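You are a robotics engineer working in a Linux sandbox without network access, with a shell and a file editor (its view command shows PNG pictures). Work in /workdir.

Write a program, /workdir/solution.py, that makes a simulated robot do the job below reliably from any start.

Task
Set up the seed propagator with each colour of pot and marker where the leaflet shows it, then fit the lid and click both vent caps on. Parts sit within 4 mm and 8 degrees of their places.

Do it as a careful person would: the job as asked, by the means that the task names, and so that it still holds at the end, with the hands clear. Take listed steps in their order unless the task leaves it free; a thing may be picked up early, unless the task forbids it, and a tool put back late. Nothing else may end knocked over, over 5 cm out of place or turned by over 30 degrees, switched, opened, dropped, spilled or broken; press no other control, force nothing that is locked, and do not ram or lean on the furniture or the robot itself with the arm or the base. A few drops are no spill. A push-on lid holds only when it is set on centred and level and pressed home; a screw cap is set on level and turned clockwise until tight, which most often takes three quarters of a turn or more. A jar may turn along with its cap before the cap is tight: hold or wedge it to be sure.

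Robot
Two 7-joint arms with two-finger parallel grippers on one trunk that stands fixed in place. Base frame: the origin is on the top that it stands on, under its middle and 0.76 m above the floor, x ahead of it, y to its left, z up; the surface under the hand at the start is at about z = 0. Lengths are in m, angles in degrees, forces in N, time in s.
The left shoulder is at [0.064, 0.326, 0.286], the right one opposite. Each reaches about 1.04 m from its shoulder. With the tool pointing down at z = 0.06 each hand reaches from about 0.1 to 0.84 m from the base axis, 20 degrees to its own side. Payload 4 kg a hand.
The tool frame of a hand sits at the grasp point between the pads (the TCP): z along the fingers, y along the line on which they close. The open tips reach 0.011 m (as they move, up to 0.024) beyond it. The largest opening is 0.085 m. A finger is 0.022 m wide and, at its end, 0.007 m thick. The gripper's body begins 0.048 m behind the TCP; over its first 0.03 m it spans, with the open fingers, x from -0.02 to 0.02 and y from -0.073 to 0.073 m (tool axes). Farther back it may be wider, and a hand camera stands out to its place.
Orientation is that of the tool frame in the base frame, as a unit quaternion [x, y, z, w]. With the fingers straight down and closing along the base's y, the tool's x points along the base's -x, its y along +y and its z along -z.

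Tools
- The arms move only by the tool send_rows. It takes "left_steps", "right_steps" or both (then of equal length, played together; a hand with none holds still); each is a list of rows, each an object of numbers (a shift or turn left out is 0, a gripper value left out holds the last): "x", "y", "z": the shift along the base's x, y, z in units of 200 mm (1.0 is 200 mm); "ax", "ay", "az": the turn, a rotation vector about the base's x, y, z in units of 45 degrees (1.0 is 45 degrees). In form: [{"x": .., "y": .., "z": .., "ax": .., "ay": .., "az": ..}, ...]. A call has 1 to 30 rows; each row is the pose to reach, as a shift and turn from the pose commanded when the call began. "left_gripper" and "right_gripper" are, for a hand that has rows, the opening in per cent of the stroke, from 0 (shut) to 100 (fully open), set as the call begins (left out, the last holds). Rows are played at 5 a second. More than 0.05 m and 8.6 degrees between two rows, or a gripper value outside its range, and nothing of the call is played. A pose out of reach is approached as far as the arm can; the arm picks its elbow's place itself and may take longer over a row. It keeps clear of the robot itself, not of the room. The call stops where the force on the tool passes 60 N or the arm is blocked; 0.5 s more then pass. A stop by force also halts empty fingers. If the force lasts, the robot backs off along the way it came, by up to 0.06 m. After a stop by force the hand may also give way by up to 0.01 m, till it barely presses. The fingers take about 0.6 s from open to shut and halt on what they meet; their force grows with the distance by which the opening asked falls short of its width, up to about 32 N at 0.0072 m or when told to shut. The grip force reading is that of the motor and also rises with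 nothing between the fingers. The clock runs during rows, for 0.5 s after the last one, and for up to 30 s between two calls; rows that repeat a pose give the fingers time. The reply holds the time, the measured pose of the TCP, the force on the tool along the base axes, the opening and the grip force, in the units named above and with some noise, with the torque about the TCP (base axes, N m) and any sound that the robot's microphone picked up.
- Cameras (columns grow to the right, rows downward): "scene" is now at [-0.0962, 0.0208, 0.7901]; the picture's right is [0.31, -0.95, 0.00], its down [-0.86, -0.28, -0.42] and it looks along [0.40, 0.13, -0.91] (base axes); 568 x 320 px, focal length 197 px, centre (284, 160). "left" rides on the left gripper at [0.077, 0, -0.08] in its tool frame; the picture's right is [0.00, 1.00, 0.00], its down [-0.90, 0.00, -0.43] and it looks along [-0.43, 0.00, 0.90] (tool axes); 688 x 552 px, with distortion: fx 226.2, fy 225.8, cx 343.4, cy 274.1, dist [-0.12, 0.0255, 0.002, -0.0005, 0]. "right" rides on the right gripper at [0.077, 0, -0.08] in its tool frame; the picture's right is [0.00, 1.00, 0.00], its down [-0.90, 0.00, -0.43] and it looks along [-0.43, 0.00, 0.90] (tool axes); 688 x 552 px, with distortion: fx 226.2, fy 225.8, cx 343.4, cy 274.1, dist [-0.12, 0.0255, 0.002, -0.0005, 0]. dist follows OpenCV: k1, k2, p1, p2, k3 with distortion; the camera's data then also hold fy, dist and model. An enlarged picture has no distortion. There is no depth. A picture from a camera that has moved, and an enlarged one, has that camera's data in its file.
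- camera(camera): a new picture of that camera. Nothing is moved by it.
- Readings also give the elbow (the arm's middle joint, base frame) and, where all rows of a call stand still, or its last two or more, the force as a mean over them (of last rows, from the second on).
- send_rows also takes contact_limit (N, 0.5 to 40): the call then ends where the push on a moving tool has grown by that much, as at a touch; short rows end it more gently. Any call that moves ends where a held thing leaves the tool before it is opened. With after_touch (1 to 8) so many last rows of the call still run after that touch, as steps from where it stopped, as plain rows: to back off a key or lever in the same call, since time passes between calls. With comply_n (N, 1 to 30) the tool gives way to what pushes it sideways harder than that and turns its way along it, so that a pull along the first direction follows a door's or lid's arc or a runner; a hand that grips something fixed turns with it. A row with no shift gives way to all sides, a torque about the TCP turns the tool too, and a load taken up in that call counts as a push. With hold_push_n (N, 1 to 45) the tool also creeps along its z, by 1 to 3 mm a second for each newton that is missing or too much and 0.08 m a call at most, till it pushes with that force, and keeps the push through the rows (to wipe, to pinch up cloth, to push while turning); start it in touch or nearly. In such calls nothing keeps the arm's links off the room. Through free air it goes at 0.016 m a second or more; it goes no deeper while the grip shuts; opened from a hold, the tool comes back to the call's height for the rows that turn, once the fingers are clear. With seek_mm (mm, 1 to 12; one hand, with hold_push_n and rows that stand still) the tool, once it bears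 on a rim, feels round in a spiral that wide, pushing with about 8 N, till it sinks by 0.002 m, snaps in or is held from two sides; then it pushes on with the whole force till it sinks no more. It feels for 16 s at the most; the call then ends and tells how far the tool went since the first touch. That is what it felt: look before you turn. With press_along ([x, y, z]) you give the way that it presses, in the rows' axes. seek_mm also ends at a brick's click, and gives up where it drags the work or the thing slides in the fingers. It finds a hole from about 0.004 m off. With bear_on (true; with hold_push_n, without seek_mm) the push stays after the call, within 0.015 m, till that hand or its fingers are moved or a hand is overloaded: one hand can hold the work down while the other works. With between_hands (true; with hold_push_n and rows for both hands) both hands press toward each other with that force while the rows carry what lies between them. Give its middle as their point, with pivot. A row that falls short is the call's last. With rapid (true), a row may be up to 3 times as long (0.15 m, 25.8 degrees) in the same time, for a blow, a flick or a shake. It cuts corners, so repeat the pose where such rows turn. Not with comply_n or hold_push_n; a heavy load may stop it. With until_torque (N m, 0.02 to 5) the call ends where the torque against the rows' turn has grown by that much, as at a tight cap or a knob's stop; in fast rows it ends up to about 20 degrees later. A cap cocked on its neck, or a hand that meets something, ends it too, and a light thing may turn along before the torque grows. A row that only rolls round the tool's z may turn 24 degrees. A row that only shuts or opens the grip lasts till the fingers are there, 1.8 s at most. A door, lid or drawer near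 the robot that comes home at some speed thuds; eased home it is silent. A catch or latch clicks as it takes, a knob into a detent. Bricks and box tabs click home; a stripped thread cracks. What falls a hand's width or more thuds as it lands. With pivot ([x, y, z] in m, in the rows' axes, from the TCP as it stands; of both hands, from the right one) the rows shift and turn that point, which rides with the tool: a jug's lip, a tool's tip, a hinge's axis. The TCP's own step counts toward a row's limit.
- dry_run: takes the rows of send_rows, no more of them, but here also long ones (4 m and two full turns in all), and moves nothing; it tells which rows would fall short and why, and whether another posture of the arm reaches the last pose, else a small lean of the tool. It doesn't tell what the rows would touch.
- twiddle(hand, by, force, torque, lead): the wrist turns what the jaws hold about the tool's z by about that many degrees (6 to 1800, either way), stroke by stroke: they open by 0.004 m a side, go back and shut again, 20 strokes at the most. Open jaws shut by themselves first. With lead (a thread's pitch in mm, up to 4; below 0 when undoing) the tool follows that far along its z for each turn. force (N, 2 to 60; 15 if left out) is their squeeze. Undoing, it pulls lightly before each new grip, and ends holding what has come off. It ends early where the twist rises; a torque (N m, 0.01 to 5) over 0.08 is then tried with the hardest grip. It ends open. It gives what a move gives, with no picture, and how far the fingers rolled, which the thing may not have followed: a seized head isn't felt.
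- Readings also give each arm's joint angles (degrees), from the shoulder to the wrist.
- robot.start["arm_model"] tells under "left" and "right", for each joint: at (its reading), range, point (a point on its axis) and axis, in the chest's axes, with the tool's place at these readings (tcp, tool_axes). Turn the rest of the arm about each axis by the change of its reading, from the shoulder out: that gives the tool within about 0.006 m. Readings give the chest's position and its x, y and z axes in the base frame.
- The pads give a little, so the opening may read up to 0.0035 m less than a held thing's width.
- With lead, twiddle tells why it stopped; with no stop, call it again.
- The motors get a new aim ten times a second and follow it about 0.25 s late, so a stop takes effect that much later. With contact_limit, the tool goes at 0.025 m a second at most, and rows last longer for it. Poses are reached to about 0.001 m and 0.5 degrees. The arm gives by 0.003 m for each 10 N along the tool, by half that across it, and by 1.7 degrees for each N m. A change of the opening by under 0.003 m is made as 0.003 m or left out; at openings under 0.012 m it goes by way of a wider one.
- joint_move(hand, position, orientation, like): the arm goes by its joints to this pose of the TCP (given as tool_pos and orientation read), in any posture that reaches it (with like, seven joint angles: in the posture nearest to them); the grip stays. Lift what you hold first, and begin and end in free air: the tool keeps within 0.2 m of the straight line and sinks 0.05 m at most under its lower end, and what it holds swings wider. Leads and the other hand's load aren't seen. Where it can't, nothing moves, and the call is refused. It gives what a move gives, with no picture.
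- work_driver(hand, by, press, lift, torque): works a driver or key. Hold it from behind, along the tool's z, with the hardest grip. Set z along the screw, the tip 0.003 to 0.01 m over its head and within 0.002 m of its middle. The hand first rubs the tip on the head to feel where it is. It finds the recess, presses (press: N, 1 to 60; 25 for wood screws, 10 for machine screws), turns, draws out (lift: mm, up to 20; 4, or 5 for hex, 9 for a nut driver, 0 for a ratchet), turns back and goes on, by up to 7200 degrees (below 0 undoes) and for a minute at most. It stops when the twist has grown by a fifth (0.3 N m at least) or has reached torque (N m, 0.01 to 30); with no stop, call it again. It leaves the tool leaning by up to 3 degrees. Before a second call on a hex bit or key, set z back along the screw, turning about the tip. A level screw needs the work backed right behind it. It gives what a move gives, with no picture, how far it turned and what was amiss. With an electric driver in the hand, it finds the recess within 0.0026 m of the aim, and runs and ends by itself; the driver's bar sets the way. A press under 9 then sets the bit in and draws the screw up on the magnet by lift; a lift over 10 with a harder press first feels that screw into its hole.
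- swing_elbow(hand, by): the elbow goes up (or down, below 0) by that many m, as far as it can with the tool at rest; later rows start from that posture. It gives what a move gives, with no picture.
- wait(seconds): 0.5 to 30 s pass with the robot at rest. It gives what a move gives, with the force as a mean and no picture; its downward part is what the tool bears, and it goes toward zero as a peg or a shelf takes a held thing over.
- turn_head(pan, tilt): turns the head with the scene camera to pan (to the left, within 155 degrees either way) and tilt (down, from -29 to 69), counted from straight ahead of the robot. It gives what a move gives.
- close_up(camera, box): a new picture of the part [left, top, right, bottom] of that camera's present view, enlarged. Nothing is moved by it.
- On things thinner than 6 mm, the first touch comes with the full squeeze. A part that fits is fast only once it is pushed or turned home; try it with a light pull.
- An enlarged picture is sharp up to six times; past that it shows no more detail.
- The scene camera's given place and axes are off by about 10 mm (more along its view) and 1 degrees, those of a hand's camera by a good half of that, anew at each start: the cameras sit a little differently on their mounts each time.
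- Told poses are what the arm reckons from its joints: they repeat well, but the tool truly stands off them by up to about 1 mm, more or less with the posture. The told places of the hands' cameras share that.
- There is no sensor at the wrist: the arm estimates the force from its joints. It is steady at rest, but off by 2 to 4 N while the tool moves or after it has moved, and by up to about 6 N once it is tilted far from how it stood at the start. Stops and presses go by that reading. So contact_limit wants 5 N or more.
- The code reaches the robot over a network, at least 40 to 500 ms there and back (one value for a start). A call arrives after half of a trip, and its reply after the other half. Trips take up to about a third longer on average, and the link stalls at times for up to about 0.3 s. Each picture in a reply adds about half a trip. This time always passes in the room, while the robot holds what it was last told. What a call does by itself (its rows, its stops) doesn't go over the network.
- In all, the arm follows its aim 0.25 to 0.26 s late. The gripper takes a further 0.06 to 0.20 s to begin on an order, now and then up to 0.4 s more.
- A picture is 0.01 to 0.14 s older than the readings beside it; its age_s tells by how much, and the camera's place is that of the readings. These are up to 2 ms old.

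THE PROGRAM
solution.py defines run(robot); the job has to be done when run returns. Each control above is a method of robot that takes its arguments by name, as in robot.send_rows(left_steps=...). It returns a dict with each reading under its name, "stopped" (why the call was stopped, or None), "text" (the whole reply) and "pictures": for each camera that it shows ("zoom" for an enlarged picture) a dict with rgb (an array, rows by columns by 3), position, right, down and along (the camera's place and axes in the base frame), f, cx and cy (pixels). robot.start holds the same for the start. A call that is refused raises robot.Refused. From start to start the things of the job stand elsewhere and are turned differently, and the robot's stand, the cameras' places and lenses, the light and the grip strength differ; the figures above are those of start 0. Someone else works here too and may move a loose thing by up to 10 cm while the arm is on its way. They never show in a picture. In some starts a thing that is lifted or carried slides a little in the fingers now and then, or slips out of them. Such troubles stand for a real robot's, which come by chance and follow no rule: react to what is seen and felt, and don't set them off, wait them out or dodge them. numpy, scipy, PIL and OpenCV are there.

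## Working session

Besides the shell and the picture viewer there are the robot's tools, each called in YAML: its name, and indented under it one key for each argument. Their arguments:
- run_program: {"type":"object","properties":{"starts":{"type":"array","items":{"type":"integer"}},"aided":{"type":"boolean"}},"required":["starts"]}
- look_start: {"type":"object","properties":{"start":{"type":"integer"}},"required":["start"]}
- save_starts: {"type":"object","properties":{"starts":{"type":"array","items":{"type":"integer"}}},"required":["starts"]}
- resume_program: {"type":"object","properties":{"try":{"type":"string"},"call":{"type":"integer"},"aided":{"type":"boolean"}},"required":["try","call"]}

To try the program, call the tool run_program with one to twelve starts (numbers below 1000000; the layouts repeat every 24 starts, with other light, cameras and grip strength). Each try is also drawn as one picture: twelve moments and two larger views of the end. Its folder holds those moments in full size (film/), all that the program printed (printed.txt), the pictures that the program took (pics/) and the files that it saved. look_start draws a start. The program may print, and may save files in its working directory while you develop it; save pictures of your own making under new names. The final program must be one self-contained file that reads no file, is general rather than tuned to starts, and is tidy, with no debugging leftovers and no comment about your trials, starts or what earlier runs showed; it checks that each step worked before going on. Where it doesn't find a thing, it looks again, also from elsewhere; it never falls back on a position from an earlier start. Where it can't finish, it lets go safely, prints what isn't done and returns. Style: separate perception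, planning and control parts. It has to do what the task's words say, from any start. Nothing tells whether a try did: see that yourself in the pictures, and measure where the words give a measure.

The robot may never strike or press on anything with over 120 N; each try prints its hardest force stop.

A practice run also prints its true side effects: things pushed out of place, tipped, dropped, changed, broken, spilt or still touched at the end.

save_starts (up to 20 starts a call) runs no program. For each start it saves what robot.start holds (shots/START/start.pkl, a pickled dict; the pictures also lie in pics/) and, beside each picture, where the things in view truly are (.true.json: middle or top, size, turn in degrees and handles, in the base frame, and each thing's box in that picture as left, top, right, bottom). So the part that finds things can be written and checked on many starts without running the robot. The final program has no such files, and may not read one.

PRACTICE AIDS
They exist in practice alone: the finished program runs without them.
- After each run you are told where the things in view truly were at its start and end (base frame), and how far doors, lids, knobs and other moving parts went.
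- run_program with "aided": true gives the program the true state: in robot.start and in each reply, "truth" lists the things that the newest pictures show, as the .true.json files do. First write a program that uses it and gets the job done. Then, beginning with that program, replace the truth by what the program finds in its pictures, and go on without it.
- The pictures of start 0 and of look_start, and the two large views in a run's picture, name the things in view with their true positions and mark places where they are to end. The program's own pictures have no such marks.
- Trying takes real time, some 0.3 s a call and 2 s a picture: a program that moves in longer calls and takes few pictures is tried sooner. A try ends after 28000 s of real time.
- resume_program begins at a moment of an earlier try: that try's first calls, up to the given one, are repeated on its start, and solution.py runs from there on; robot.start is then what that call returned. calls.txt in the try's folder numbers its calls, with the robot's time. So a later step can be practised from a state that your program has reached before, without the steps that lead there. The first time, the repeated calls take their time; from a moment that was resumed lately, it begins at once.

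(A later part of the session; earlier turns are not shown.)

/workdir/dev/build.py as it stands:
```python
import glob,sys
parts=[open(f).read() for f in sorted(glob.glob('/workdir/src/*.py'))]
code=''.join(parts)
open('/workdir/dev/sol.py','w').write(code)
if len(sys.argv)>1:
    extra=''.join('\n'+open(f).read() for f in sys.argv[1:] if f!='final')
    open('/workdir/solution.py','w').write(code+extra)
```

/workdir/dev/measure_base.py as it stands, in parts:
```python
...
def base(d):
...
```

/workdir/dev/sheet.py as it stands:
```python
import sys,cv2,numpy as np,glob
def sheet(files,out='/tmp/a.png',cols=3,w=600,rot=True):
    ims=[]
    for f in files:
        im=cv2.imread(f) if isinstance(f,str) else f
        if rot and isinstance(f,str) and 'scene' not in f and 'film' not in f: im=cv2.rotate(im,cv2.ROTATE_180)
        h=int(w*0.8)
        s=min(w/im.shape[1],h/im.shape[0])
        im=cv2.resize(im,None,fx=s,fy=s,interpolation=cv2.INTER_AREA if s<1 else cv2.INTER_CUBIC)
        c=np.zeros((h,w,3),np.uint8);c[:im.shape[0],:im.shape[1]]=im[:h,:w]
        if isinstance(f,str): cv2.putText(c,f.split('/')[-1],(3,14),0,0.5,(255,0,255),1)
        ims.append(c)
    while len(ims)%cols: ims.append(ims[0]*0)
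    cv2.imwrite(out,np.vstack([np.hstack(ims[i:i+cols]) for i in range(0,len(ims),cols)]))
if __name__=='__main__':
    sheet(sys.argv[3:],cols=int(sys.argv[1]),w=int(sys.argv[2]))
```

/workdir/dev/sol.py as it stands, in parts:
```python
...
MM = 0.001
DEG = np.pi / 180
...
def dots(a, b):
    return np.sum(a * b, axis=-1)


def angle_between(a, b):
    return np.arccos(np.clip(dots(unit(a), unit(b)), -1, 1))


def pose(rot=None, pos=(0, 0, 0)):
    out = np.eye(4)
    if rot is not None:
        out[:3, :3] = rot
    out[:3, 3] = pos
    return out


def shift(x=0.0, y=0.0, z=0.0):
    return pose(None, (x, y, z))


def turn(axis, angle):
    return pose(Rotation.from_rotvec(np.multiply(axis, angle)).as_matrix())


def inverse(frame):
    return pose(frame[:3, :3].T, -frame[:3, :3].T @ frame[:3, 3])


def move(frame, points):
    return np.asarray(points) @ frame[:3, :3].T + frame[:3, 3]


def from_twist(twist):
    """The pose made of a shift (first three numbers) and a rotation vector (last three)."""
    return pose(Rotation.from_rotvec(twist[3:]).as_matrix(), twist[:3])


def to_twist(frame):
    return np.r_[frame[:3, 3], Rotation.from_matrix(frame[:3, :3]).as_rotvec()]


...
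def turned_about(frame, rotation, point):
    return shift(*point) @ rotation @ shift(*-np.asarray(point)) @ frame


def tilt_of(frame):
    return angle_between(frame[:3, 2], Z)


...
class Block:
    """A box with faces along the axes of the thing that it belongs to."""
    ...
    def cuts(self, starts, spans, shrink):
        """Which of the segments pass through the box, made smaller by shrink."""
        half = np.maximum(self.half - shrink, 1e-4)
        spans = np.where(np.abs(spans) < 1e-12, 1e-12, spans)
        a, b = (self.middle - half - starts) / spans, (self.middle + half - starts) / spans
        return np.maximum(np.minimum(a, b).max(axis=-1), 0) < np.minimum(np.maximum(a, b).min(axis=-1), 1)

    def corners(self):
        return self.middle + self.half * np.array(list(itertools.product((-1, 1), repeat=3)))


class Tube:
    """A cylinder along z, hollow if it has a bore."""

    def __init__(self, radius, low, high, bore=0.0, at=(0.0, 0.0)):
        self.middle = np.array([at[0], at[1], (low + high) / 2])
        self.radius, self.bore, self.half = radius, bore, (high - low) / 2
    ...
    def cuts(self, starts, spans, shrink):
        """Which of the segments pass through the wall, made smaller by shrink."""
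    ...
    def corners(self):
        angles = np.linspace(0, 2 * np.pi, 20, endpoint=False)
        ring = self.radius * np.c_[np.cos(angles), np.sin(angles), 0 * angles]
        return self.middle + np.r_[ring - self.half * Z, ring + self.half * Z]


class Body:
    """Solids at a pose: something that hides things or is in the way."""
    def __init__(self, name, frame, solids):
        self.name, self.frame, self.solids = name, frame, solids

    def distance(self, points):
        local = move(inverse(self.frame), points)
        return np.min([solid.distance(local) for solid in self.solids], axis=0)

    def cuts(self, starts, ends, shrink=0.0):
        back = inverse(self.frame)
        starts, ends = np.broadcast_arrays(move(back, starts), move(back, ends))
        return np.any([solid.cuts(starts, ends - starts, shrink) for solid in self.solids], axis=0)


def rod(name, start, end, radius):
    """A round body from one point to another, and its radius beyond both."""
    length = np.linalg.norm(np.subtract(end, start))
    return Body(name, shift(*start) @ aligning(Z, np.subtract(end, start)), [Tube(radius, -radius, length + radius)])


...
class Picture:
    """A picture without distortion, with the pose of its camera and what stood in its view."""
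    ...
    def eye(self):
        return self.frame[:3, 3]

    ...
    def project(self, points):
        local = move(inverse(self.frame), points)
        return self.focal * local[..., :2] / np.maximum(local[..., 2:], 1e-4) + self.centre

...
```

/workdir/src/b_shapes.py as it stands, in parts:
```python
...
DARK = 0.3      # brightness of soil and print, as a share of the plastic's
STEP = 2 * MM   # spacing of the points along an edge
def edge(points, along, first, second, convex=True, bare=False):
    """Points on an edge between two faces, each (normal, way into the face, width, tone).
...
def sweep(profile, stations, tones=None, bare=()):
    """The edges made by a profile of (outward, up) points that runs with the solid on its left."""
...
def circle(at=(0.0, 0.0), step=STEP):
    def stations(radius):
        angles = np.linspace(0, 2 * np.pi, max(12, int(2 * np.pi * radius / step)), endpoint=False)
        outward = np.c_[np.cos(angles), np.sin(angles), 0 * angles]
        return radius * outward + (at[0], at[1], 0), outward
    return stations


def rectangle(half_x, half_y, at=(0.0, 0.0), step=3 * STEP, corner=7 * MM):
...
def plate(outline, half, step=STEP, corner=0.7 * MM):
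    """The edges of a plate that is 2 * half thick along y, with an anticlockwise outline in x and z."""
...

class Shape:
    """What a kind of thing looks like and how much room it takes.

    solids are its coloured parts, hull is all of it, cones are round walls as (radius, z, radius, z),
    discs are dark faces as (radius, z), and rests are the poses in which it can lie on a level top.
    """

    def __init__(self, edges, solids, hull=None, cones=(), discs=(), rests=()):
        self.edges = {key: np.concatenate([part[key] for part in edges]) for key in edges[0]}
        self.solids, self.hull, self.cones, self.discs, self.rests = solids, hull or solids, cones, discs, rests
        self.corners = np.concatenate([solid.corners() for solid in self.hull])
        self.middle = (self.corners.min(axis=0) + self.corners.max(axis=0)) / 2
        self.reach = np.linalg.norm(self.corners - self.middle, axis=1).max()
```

View /tmp/a.png

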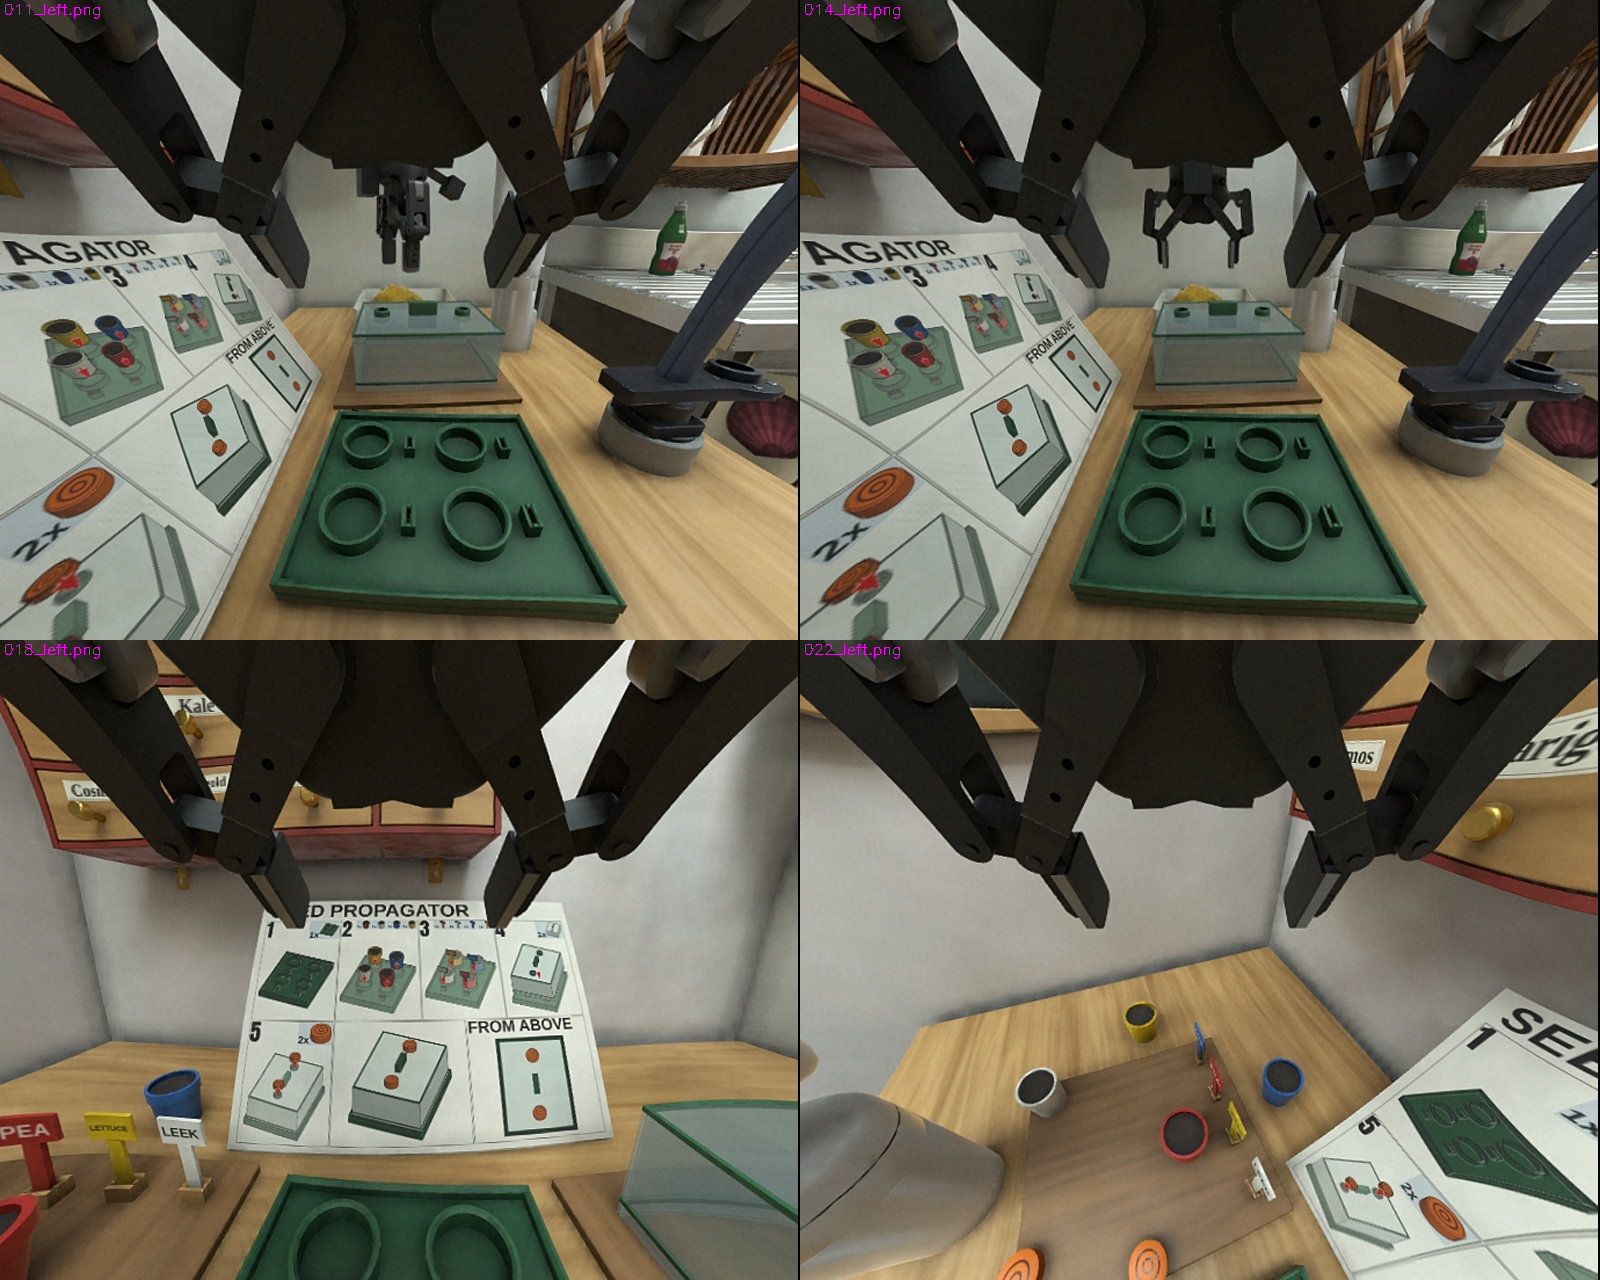

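```bash
cd /workdir/dev; cat > /tmp/mast.py <<'E'
import sys;sys.path.insert(0,'/workdir/dev')
import json,pickle,cv2,numpy as np
from sol import *
from sheet import sheet
def load(f):
    d=json.load(open(f+'.json'));d['rgb']=cv2.imread(f+'.png')[:,:,::-1];return d
d=load('/workdir/runs/005_start0/pics/011_left');print({k:v for k,v in d.items() if k!='rgb'})
M=from_twist(np.r_[np.array([-1.76,7.02,-7.73])*MM,np.array([.03,.23,.07])*DEG])
pics=[Picture(d,'left',M),Picture(load('/workdir/runs/006_start0/pics/003_right'),'right')]+[Picture(pickle.load(open(f'/workdir/shots/{i}/start.pkl','rb'))['pictures']['scene'],'scene') for i in(8,1)]
bodies=[Body('m',np.eye(4),[Tube(.046,0,.07),Block((-.07,-.025,.06),(.05,.025,.075))]),rod('b',(0,0,.07),(-.10,0,.25),.02),rod('b',(-.10,0,.25),(-.15,0,.75),.02),Body('m',shift(.06,-.33,0),[Tube(.046,0,.158)]),Body('t',shift(.28,-.515,0),[Block((-.16,-.13,0),(.16,.13,.1))])]
ims=[]
for p in pics:
    im=cv2.resize((p.rgb[:,:,::-1]*255).astype(np.uint8),None,fx=2,fy=2)
    for b in bodies:
        for s in b.solids:
            uv=p.project(move(b.frame,s.corners()))*2
            if np.abs(uv).max()<1e4: cv2.polylines(im,[cv2.convexHull(uv.astype(np.int32))],True,(255,0,255),1)
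    ims.append(cv2.rotate(im,cv2.ROTATE_180) if p.hand!='scene' else im)
sheet(ims,'/tmp/a.png',2,900)
E
python3 /tmp/mast.py; python3 - <<'E'
import json,glob
for s in range(24):
    for c in ('scene','right'):
        for t in json.load(open(f'/workdir/shots/{s}/pics/000_{c}.true.json'))['things']:
            if not any(k in t['name'] for k in('drawer','pot','marker','cap','propagator','leaflet')) and s<6: print(s,t)
E
```

```text
{'position': [0.3204, 0.2311, 0.2517], 'right': [1.0, -0.0041, -0.0028], 'down': [0.0012, -0.336, 0.9418], 'along': [-0.0048, -0.9418, -0.336], 'f': 226.2, 'cx': 343.4, 'cy': 274.1, 'fy': 225.8, 'dist': [-0.12, 0.0255, 0.002, -0.0005, 0], 'model': 'radial', 'age_s': 0.034}
```

View /tmp/a.png

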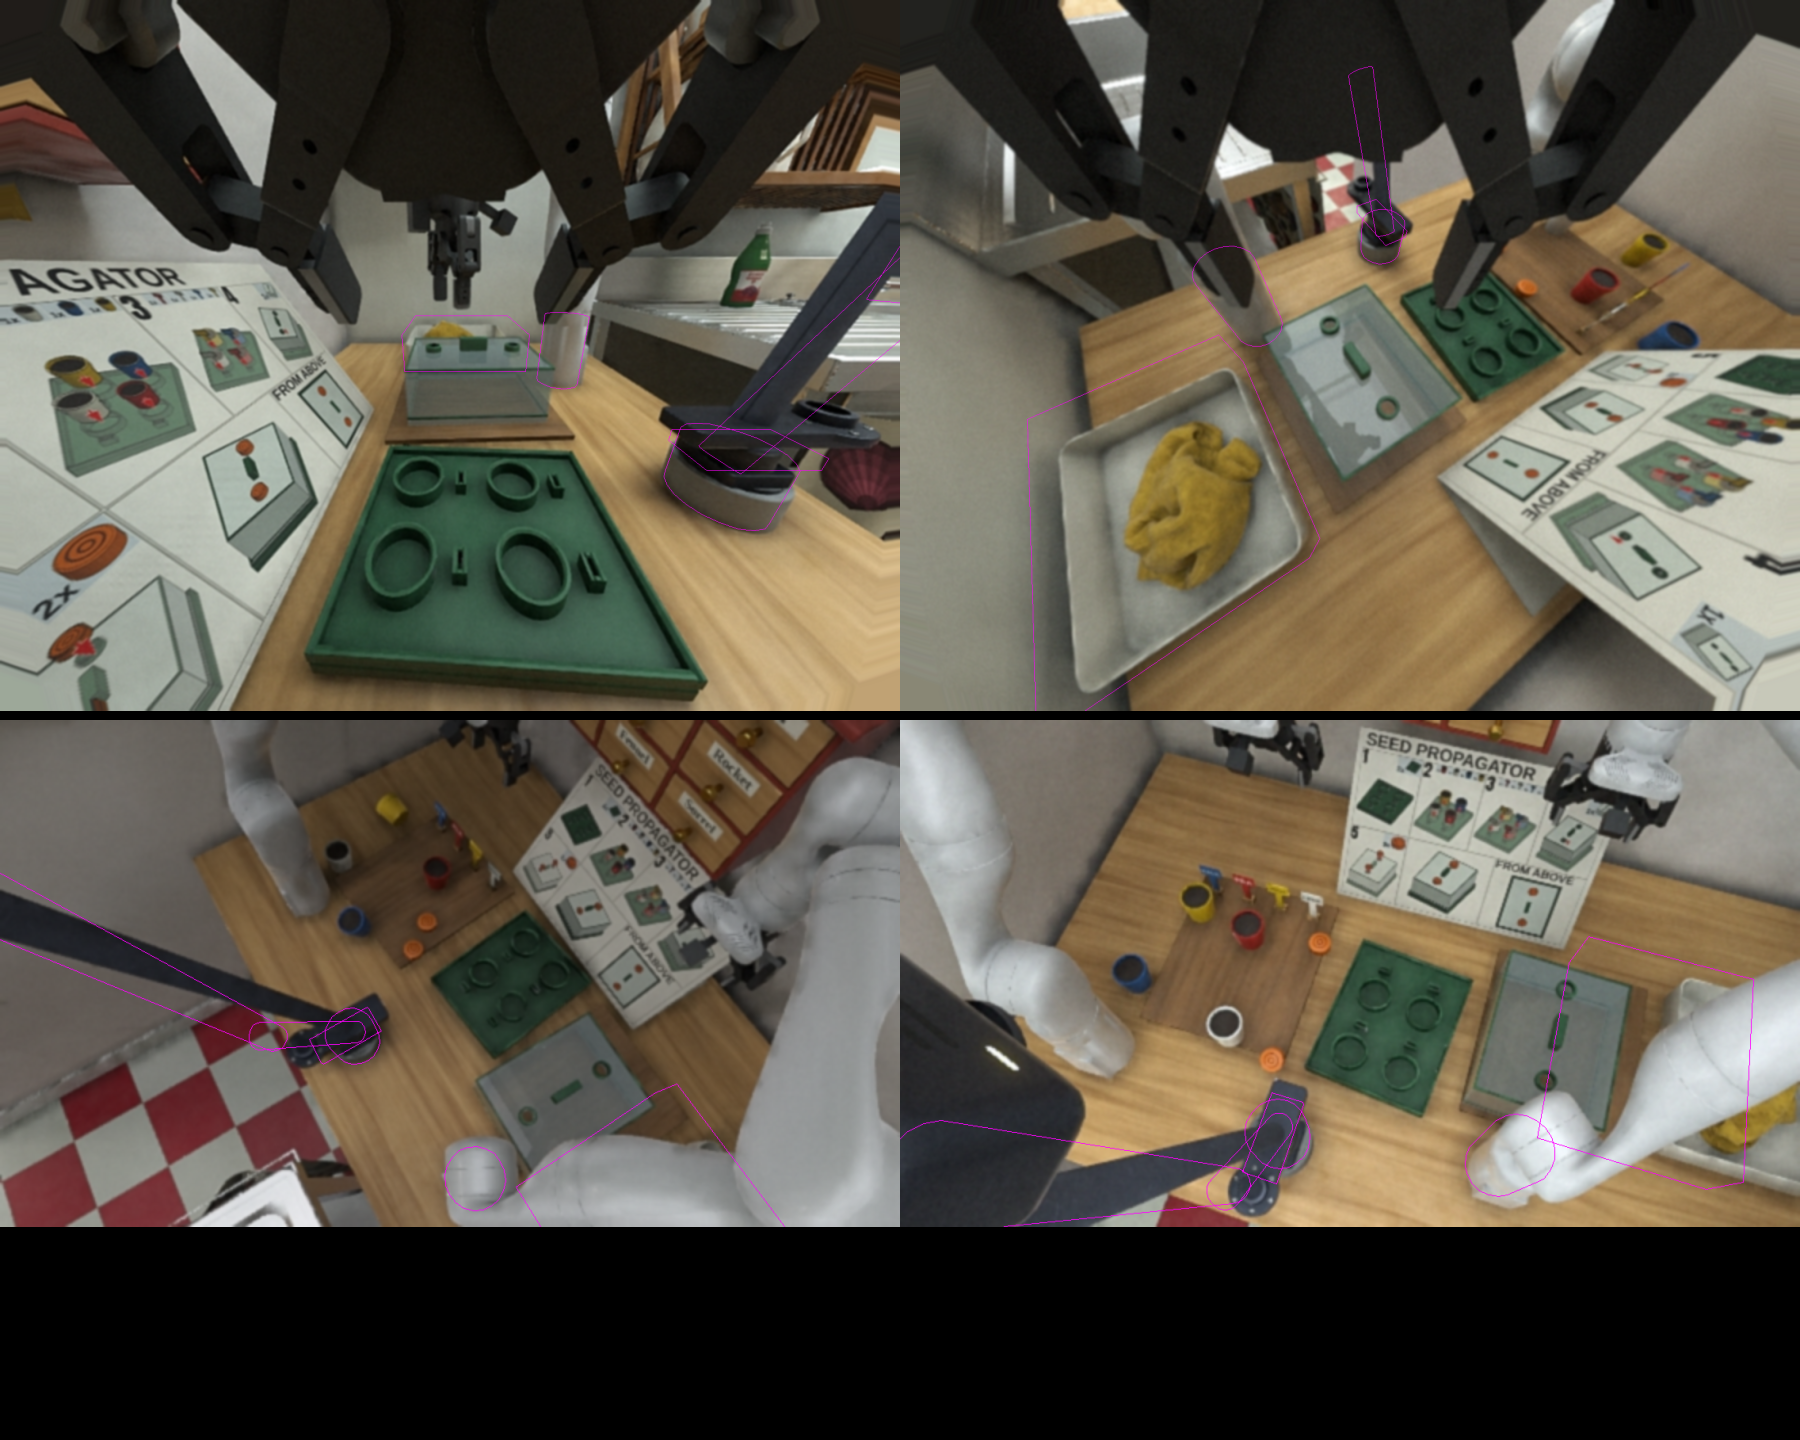

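```bash
cd /workdir/dev
python3 - <<'E'
import pickle,cv2
from sheet import sheet
o=pickle.load(open('/workdir/runs/007_start0/out.pkl','rb'))
print([(i,x[0]) for i,x in enumerate(o)][20:])
sheet([cv2.rotate(o[i][2]['rgb'][:,:,::-1].copy(),cv2.ROTATE_180) for i in(22,23,26,27,29,31)],'/tmp/a.png',3,600)
E
```

```text
[(20, 'cap'), (21, 'cap'), (22, 'lid'), (23, 'lidtop'), (24, 'lid'), (25, 'lidtop'), (26, 'lid'), (27, 'lidtop'), (28, 'lid'), (29, 'lidtop'), (30, 'lid'), (31, 'lidtop')]
```

View /tmp/a.png

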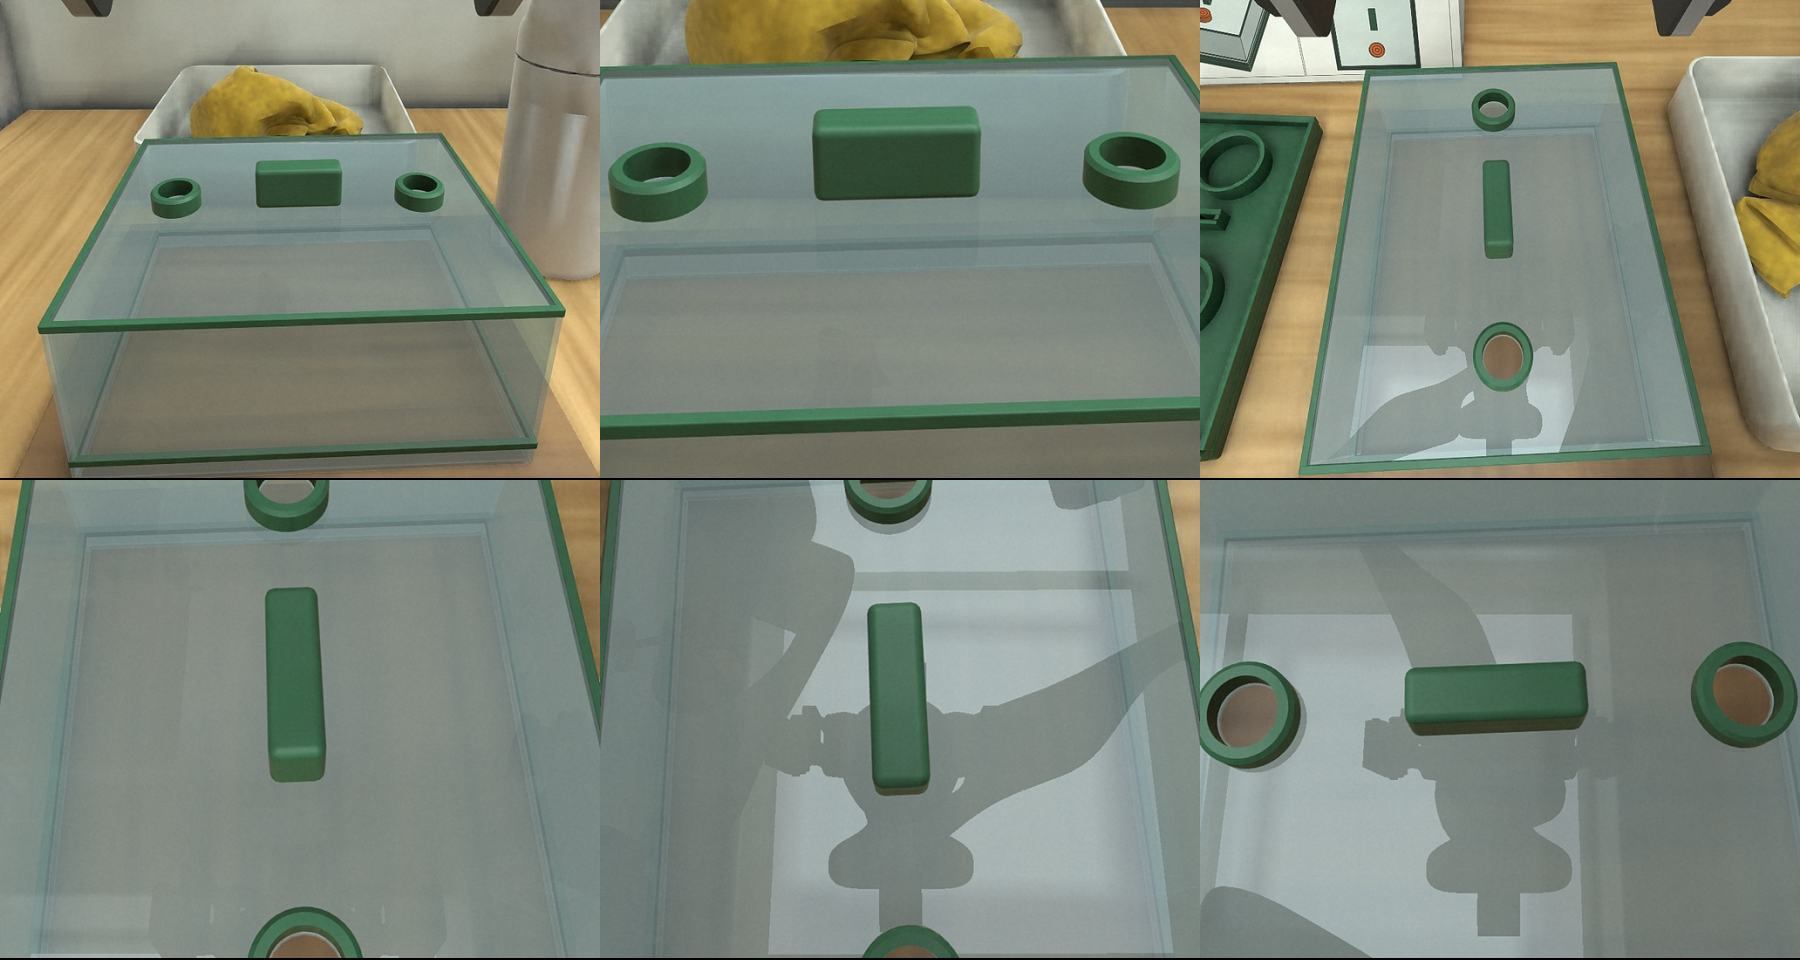

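```bash
cd /workdir; python3 - <<'E'
import re
p='src/a_geometry.py';s=open(p).read()
s=s.replace('''    def corners(self):
        return self.middle + self.half * np.array(list(itertools.product((-1, 1), repeat=3)))
''','''    def corners(self):
        return self.middle + self.half * np.array(list(itertools.product((-1, 1), repeat=3)))

    def surface(self, spacing):
        lines = [np.linspace(-1, 1, int(np.ceil(2 * half / spacing)) + 1) for half in self.half]
        grid = np.array(list(itertools.product(*lines)))
        return self.middle + self.half * grid[np.abs(grid).max(axis=1) == 1]
''')
s=s.replace('''    def corners(self):
        angles = np.linspace(0, 2 * np.pi, 20, endpoint=False)
        ring = self.radius * np.c_[np.cos(angles), np.sin(angles), 0 * angles]
        return self.middle + np.r_[ring - self.half * Z, ring + self.half * Z]
''','''    def corners(self):
        ring = self.radius * compass(20)
        return self.middle + np.r_[ring - self.half * Z, ring + self.half * Z]

    def surface(self, spacing):
        ring = self.radius * compass(max(8, int(2 * np.pi * self.radius / spacing)))
        heights = np.linspace(-self.half, self.half, int(np.ceil(2 * self.half / spacing)) + 1)
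        return self.middle + np.concatenate([ring + height * Z for height in heights])
''')
s=s.replace('''def pose(rot=None''','''def compass(count):
    """So many level directions, evenly spread."""
    angles = np.linspace(0, 2 * np.pi, count, endpoint=False)
    return np.c_[np.cos(angles), np.sin(angles), 0 * angles]


def pose(rot=None''')
s=s.replace('''    return np.asarray(points) @ frame[:3, :3].T + frame[:3, 3]
''','''    """Points carried by a pose, or by each of a stack of poses."""
    if frame.ndim == 3:
        return points @ frame[:, :3, :3].transpose(0, 2, 1) + frame[:, None, :3, 3]
    return np.asarray(points) @ frame[:3, :3].T + frame[:3, 3]
''')
s=s.replace('''def inverse(frame):''','''def spins(count, share=1.0):
    """So many turns about z, evenly spread over that share of a full turn."""
    return [turn(Z, 2 * np.pi * share * index / count) for index in range(count)]


def inverse(frame):''')
s=s.replace('''def tilt_of(frame):
    return angle_between(frame[:3, 2], Z)
''','''def between(start, end, share):
    """The pose so far along the straight way from one pose to another."""
    rotation = from_twist(share * np.r_[0, 0, 0, to_twist(end @ inverse(start))[3:]])
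    return shift(*share * (end[:3, 3] - start[:3, 3])) @ turned_about(start, rotation, start[:3, 3])


def tilt_of(frame):
    return angle_between(frame[..., :3, 2], Z)
''')
s=s.replace('''        self.name, self.frame, self.solids = name, frame, solids

    def distance(self, points):
        local = move(inverse(self.frame), points)
        return np.min([solid.distance(local) for solid in self.solids], axis=0)
''','''        self.name, self.frame, self.solids = name, frame, solids
        corners = np.concatenate([solid.corners() for solid in solids])
        self.bounds = Block(corners.min(axis=0), corners.max(axis=0))

    def distance(self, points, exact_within=0.08):
        local = move(inverse(self.frame), points)
        found = self.bounds.distance(local)
        near = found < exact_within
        if near.any():
            found[near] = np.min([solid.distance(local[near]) for solid in self.solids], axis=0)
        return found
''')
s=s.replace('''        starts, ends = np.broadcast_arrays(move(back, starts), move(back, ends))
        return np.any([solid.cuts(starts, ends - starts, shrink) for solid in self.solids], axis=0)
''','''        starts, ends = np.broadcast_arrays(move(back, starts), move(back, ends))
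        found = self.bounds.cuts(starts, ends - starts, min(shrink, 0))
        if found.any():
            starts, ends = starts[found], ends[found]
            found[found] = np.any([solid.cuts(starts, ends - starts, shrink) for solid in self.solids], axis=0)
        return found
''')
s=s.replace('''def rod(name''','''def distance_to_line(points, start, end):
    along = np.clip(dots(points - start, end - start) / dots(end - start, end - start), 0, 1)
    return np.linalg.norm(points - start - along[..., None] * (end - start), axis=-1)


def rod(name''')
open(p,'w').write(s)

p='src/b_shapes.py';s=open(p).read()
s=s.replace('''        angles = np.linspace(0, 2 * np.pi, max(12, int(2 * np.pi * radius / step)), endpoint=False)
        outward = np.c_[np.cos(angles), np.sin(angles), 0 * angles]
''','''        outward = compass(max(12, int(2 * np.pi * radius / step)))
''')
s=s[:s.index('class Shape:')]+'''class Shape:
    """What a kind of thing looks like, how much room it takes and how it can be held.

    solids are its coloured parts and hull is all of it. cones are round walls as (radius, z, radius, z),
    soil is a dark face as (radius, z). rests are the ways it may be turned as it lies on a level top,
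    and turns are those about its z that leave it looking the same.
    """

    def __init__(self, edges, solids, rests, hull=None, cones=(), soil=None, turns=1, holds=()):
        self.edges = {key: np.concatenate([part[key] for part in edges]) for key in edges[0]}
        self.solids, self.hull, self.cones, self.soil, self.holds = solids, hull or solids, cones, soil, holds
        self.turns, self.round = spins(turns), turns > 2
        self.corners = np.concatenate([solid.corners() for solid in self.hull])
        self.middle = (self.corners.min(axis=0) + self.corners.max(axis=0)) / 2
        self.reach = np.linalg.norm(self.corners - self.middle, axis=1).max()
        self.surface = np.concatenate([solid.surface(self.reach / 4) for solid in self.hull])
        self.rests = [self.resting(rotation) for rotation in rests]

    def resting(self, rotation):
        """The pose so turned, with the middle above the origin and the lowest point at z = 0."""
        middle = move(rotation, self.middle)
        return shift(-middle[0], -middle[1], -move(rotation, self.corners)[:, 2].min()) @ rotation
'''
open(p,'w').write(s)
E
cat > src/c_things.py <<'E'


DOWN = pose(np.diag([-1.0, 1.0, -1.0]))
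WIDEST = 85 * MM
PAD_HALF = 11 * MM


def tip_reach(opening):
    """How far the finger tips reach beyond the tool's point; the fingers swing on 57 mm links."""
    return min(np.sqrt(57.2 ** 2 - (opening / MM / 2 - 4.9) ** 2) - 32, 24.5) * MM


def pads(opening):
    half, tip = opening / 2, tip_reach(opening)
    return [Block((-PAD_HALF, side * half, tip - 0.044), (PAD_HALF, side * (half + 0.0075), tip)) for side in (-1, 1)]


def knuckles(opening):
    half, tip = opening / 2, tip_reach(opening)
    links = [Block((-0.0195, side * max(half - 0.005, 0), tip - 0.07), (0.0195, side * (half + 0.031), tip - 0.044))
             for side in (-1, 1)]
    wide = max(half + 0.031, 0.063)
    return links + [Block((-0.02, -0.04, -0.08), (0.02, 0.04, -0.048)), Block((-0.02, -wide, -0.11), (0.02, wide, -0.06))]


HOUSING = [Block((-0.056, -0.038, -0.145), (0.04, 0.038, -0.078)), Block((-0.045, -0.045, -0.18), (0.09, 0.045, -0.14))]
CAMERA_CASE = Block((0.04, -0.023, -0.118), (0.1, 0.023, -0.072))
MAST = Body("mast", np.eye(4), [Tube(0.047, 0, 0.09), Block((-0.11, -0.03, 0.06), (0.06, 0.03, 0.105)),
                                Block((-0.25, -0.03, 0.1), (0.025, 0.03, 1.0))])


class Hold:
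    """A way to hold a thing: the tool's pose in the thing's frame, and the width between the pads."""

    def __init__(self, width, lowest, lean, inset=10 * MM, facing=np.eye(4)):
        """The fingers lean by so much from the thing's z, and their lowest corner is at that height."""
        height = lowest + inset * abs(np.cos(lean)) + PAD_HALF * abs(np.sin(lean))
        self.width, self.lean = width, lean
        self.frame = shift(z=height) @ facing @ turn(Y, -lean) @ DOWN @ shift(z=inset - tip_reach(width))


def leans(most, step=15):
    return np.arange(-most, most + 1, step) * DEG


def tipped(angle, count):
    return [spin @ turn(Y, angle * DEG) for spin in spins(count)]


def pot_shape():
    foot, wall, collar, bore, neck, top, soil = np.array([22.8, 26.2, 28, 24.4, 42, 54, 48]) * MM
    profile = [(0, 0), (foot, 0), (wall, neck), (collar, neck), (collar, top), (bore, top), (bore, soil)]
    solids = [Tube(foot + (wall - foot) * third / 3, neck * third / 3, neck * (third + 1) / 3) for third in range(3)]
    return Shape(sweep(profile, circle(), bare=(5,)), solids + [Tube(collar, neck, top, bore)],
                 rests=[np.eye(4)] + tipped(17, 8) + tipped(84, 16), soil=(bore, soil), turns=24,
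                 cones=[(foot, 0, wall, neck), (collar, neck, collar, top)],
                 holds=[Hold(2 * collar, 30 * MM, lean, inset=18 * MM) for lean in leans(60)])


def cap_shape():
    radius, wall, top = 19 * MM, 14.6 * MM, 16.2 * MM
    profile = [(0, 0), (radius, 0), (radius, wall)] + [(ring * MM, top) for ring in (14.1, 12.1, 10.4, 5.5, 3.9, 0)]
    return Shape(sweep(profile, circle(step=1.5 * MM), [1, 1, 1, 1, DARK, 1, DARK, 1]), [Tube(radius, 0, wall)],
                 rests=[np.eye(4)] + tipped(25, 8), hull=[Tube(radius, 0, top)], cones=[(radius, 0, radius, wall)],
                 turns=24, holds=[Hold(2 * radius, 3 * MM, lean) for lean in leans(45)])


def marker_shape():
    stem, label, neck, top, half = np.array([6, 19, 58, 80, 1.55]) * MM
    outline = [(-stem, 0), (stem, 0), (stem, neck), (label, neck), (label, top), (-label, top), (-label, neck), (-stem, neck)]
    solids = [Block((-stem, -half, 0), (stem, half, neck + MM)), Block((-label, -half, neck), (label, half, top))]
    return Shape(plate(outline, half), solids, rests=spins(12, 0.5) + [spin @ turn(X, 90 * DEG) for spin in spins(24)],
                 turns=2, holds=[Hold(2 * half, neck, lean) for lean in leans(45)])


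def fence(half_x, half_y, width, low, high):
    """Four walls round a rectangle."""
    return [wall for side in (-1, 1) for wall in (
        Block((side * half_x, -half_y, low), (side * (half_x - width), half_y, high)),
        Block((-half_x, side * half_y, low), (half_x, side * (half_y - width), high)))]


LID_TOP = 101.4 * MM
NECKS = [(0.0, 75 * MM), (0.0, -75 * MM)]


def lid_shape():
    half_x, half_y, rail, under, over = np.array([95, 118, 3.5, 97.6, 101.1]) * MM
    outer, inner, neck, chamfer = np.array([14.9, 10.4, 112, 1.5]) * MM
    grip_x, grip_y, grip_top = np.array([7.8, 25.6, 126]) * MM
    edges = sweep([(-rail, under), (0, under), (0, over), (-rail, over), (-rail, over - MM)], rectangle(half_x, half_y))
    edges += sweep([(-grip_x, LID_TOP), (0, LID_TOP), (0, grip_top), (-grip_x, grip_top)],
                   rectangle(grip_x, grip_y, step=STEP, corner=2.5 * MM))
    raised = [Block((-grip_x, -grip_y, LID_TOP), (grip_x, grip_y, grip_top))]
    for at in NECKS:
        edges += sweep([(inner, LID_TOP), (outer, LID_TOP), (outer, neck - chamfer), (outer - chamfer, neck),
                        (inner, neck), (inner, LID_TOP), (outer, LID_TOP)], circle(at))
        raised += [Tube(outer, LID_TOP, neck - chamfer, inner, at), Tube(outer - chamfer, LID_TOP, neck, inner, at)]
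    return Shape(edges, raised + fence(half_x, half_y, rail, under, over), rests=spins(45, 0.5), turns=2,
                 hull=raised + [Block((-half_x, -half_y, 0), (half_x, half_y, LID_TOP))],
                 holds=[Hold(2 * grip_x, LID_TOP + 4 * MM, lean, facing=turn(Z, 90 * DEG)) for lean in leans(45)])


FLOOR = 16.4 * MM
RINGS = [(side * 44 * MM, row * MM) for row in (74, -34) for side in (-1, 1)]
SLOTS = [(side * 44 * MM, row * MM) for row in (25, -83) for side in (-1, 1)]


def base_shape():
    """x runs to the base's right and y to its back; each slot lies in front of its ring."""
    half_x, half_y, rim, rim_top, rim_chamfer = np.array([101.5, 124.5, 5.3, 26.9, 2.9]) * MM
    outer, inner, ring_top, chamfer = np.array([29.25, 24.4, 34, 2]) * MM
    slot_x, slot_y, slot_top = np.array([10.5, 6, 31.8]) * MM
    edges = sweep([(-rim, 0), (0, 0), (0, rim_top), (rim_chamfer - rim, rim_top), (-rim, rim_top - rim_chamfer),
                   (-rim, FLOOR), (-2 * rim, FLOOR)], rectangle(half_x, half_y))
    solids = [Block((-half_x, -half_y, 0), (half_x, half_y, FLOOR))] + fence(half_x, half_y, rim - MM, 0, rim_top)
    for at in RINGS:
        edges += sweep([(outer + rim, FLOOR), (outer, FLOOR), (outer, ring_top), (inner + chamfer, ring_top),
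                        (inner, ring_top - chamfer), (inner, FLOOR), (inner - rim, FLOOR)], circle(at, 2 * STEP))
        solids += [Tube(outer, FLOOR, ring_top - chamfer, inner, at), Tube(outer, FLOOR, ring_top, inner + chamfer, at)]
    for x, y in SLOTS:
        edges += sweep([(rim, FLOOR), (0, FLOOR), (0, slot_top), (-chamfer, slot_top)],
                       rectangle(slot_x, slot_y, (x, y), STEP, MM))
        solids.append(Block((x - slot_x, y - slot_y, FLOOR), (x + slot_x, y + slot_y, slot_top)))
    return Shape(edges, solids, rests=spins(36, 0.5))


BOARD_TOP = 10 * MM


def board_shape():
    half_x, half_y = 0.13, 0.15
    return Shape(sweep([(-0.01, 0), (0, 0), (0, BOARD_TOP), (-0.01, BOARD_TOP)], rectangle(half_x, half_y)),
                 [Block((-half_x, -half_y, 0), (half_x, half_y, BOARD_TOP))], rests=spins(36, 0.5))


def leaflet_shape():
    """x runs to the reader's right and z up the page, from the middle of its lower edge."""
    half, height, thick = 0.21, 0.328, MM
    return Shape(plate([(-half, 0), (half, 0), (half, height), (-half, height)], thick, step=3 * STEP),
                 [Block((-half, -thick, 0), (half, thick, height))],
                 rests=[turn(Z, yaw * DEG) @ turn(X, -36 * DEG) for yaw in range(-120, -59, 4)])


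POT, CAP, MARKER, LID = pot_shape(), cap_shape(), marker_shape(), lid_shape()
BASE, BOARD, LEAFLET = base_shape(), board_shape(), leaflet_shape()
HOLDER = Block((-0.011, -0.0065, 0), (0.011, 0.0065, 0.014))
COLOURS = ("red", "white", "blue", "yellow")


class Thing:
    """One thing on the bench; its frame is None while its place is unknown."""

    def __init__(self, name, shape, colour):
        self.name, self.shape, self.colour, self.frame = name, shape, colour, None

    @property
    def middle(self):
        return move(self.frame, self.shape.middle)

    def body(self):
        return Body(self.name, self.frame, self.shape.hull)


class Bench:
    """What is known of the bench, the things on it and the room round it."""

    def __init__(self):
        self.base, self.lid = Thing("base", BASE, "green"), Thing("lid", LID, "green")
        self.leaflet = Thing("leaflet", LEAFLET, "white")
        self.boards = [Thing(f"board {number}", BOARD, "board") for number in (1, 2)]
        self.pots = {colour: Thing(f"{colour} pot", POT, colour) for colour in COLOURS}
        self.markers = {colour: Thing(f"{colour} marker", MARKER, colour) for colour in COLOURS}
        self.caps = [Thing(f"vent cap {number}", CAP, "orange") for number in (1, 2)]
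        self.parts = [*self.pots.values(), *self.markers.values(), self.lid, *self.caps]
        self.things = [self.base, self.leaflet, *self.boards, *self.parts]
        self.holders = []
        self.right_end, self.left_end = -0.6, 0.5

    def bodies(self, without=()):
        return [thing.body() for thing in self.things if thing.frame is not None and thing not in without] + self.holders

    def room(self):
        """The top, the walls at its ends and back, and the space taken by what hangs on them."""
        right, left = self.right_end, self.left_end
        spaces = {"top": ((-1, -2, -1), (2, 2, 0)), "back wall": ((0.67, -2, 0), (2, 2, 2)),
                  "left wall": ((-1, left, 0), (2, 2, 2)), "right wall": ((-1, -2, 0), (2, right, 2)),
                  "drawers": ((0.52, -2, 0.31), (2, 2, 2)), "shelf": ((0.46, -2, 0.83), (2, 2, 2)),
                  "blackboard": ((-1, left - 0.035, 0.42), (2, 2, 2)), "rack": ((-1, -2, 0.2), (-0.01, -0.39, 2)),
                  "cabinet": ((0.24, -2, 0.52), (2, right + 0.175, 2))}
        if self.leaflet.frame is None:
            spaces["back of the bench"] = ((0.45, -2, 0), (2, 2, 0.22))
        return [MAST] + [Body(name, np.eye(4), [Block(*corners)]) for name, corners in spaces.items()]
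E
python3 dev/build.py; cd dev; python3 -c "
from sol import *
for n in 'POT CAP MARKER LID BASE BOARD LEAFLET'.split():
    s=globals()[n];print(n,len(s.edges['point']),len(s.surface),len(s.rests),s.middle.round(4),round(s.reach,3))
print(POT.holds[4].frame.round(4),POT.holds[6].frame.round(4),CAP.holds[3].frame[2,3],tip_reach(.085))"
```

```text
POT 403 189 25 [0.    0.    0.027] 0.039
CAP 349 115 9 [0.     0.     0.0081] 0.021
MARKER 266 72 36 [0.   0.   0.04] 0.044
LID 944 204 45 [0.    0.    0.063] 0.164
BASE 1824 392 36 [0.    0.    0.017] 0.162
BOARD 372 112 36 [0.    0.    0.005] 0.199
LEAFLET 512 96 16 [0.    0.    0.164] 0.266
[[-1.      0.      0.      0.    ]
 [ 0.      1.      0.      0.    ]
 [ 0.      0.     -1.      0.0503]
 [ 0.      0.      0.      1.    ]] [[-0.866   0.      0.5    -0.0012]
 [ 0.      1.      0.      0.    ]
 [-0.5     0.     -0.866   0.0531]
 [ 0.      0.      0.      1.    ]] 0.0264349167943815 0.011105452091353826
```

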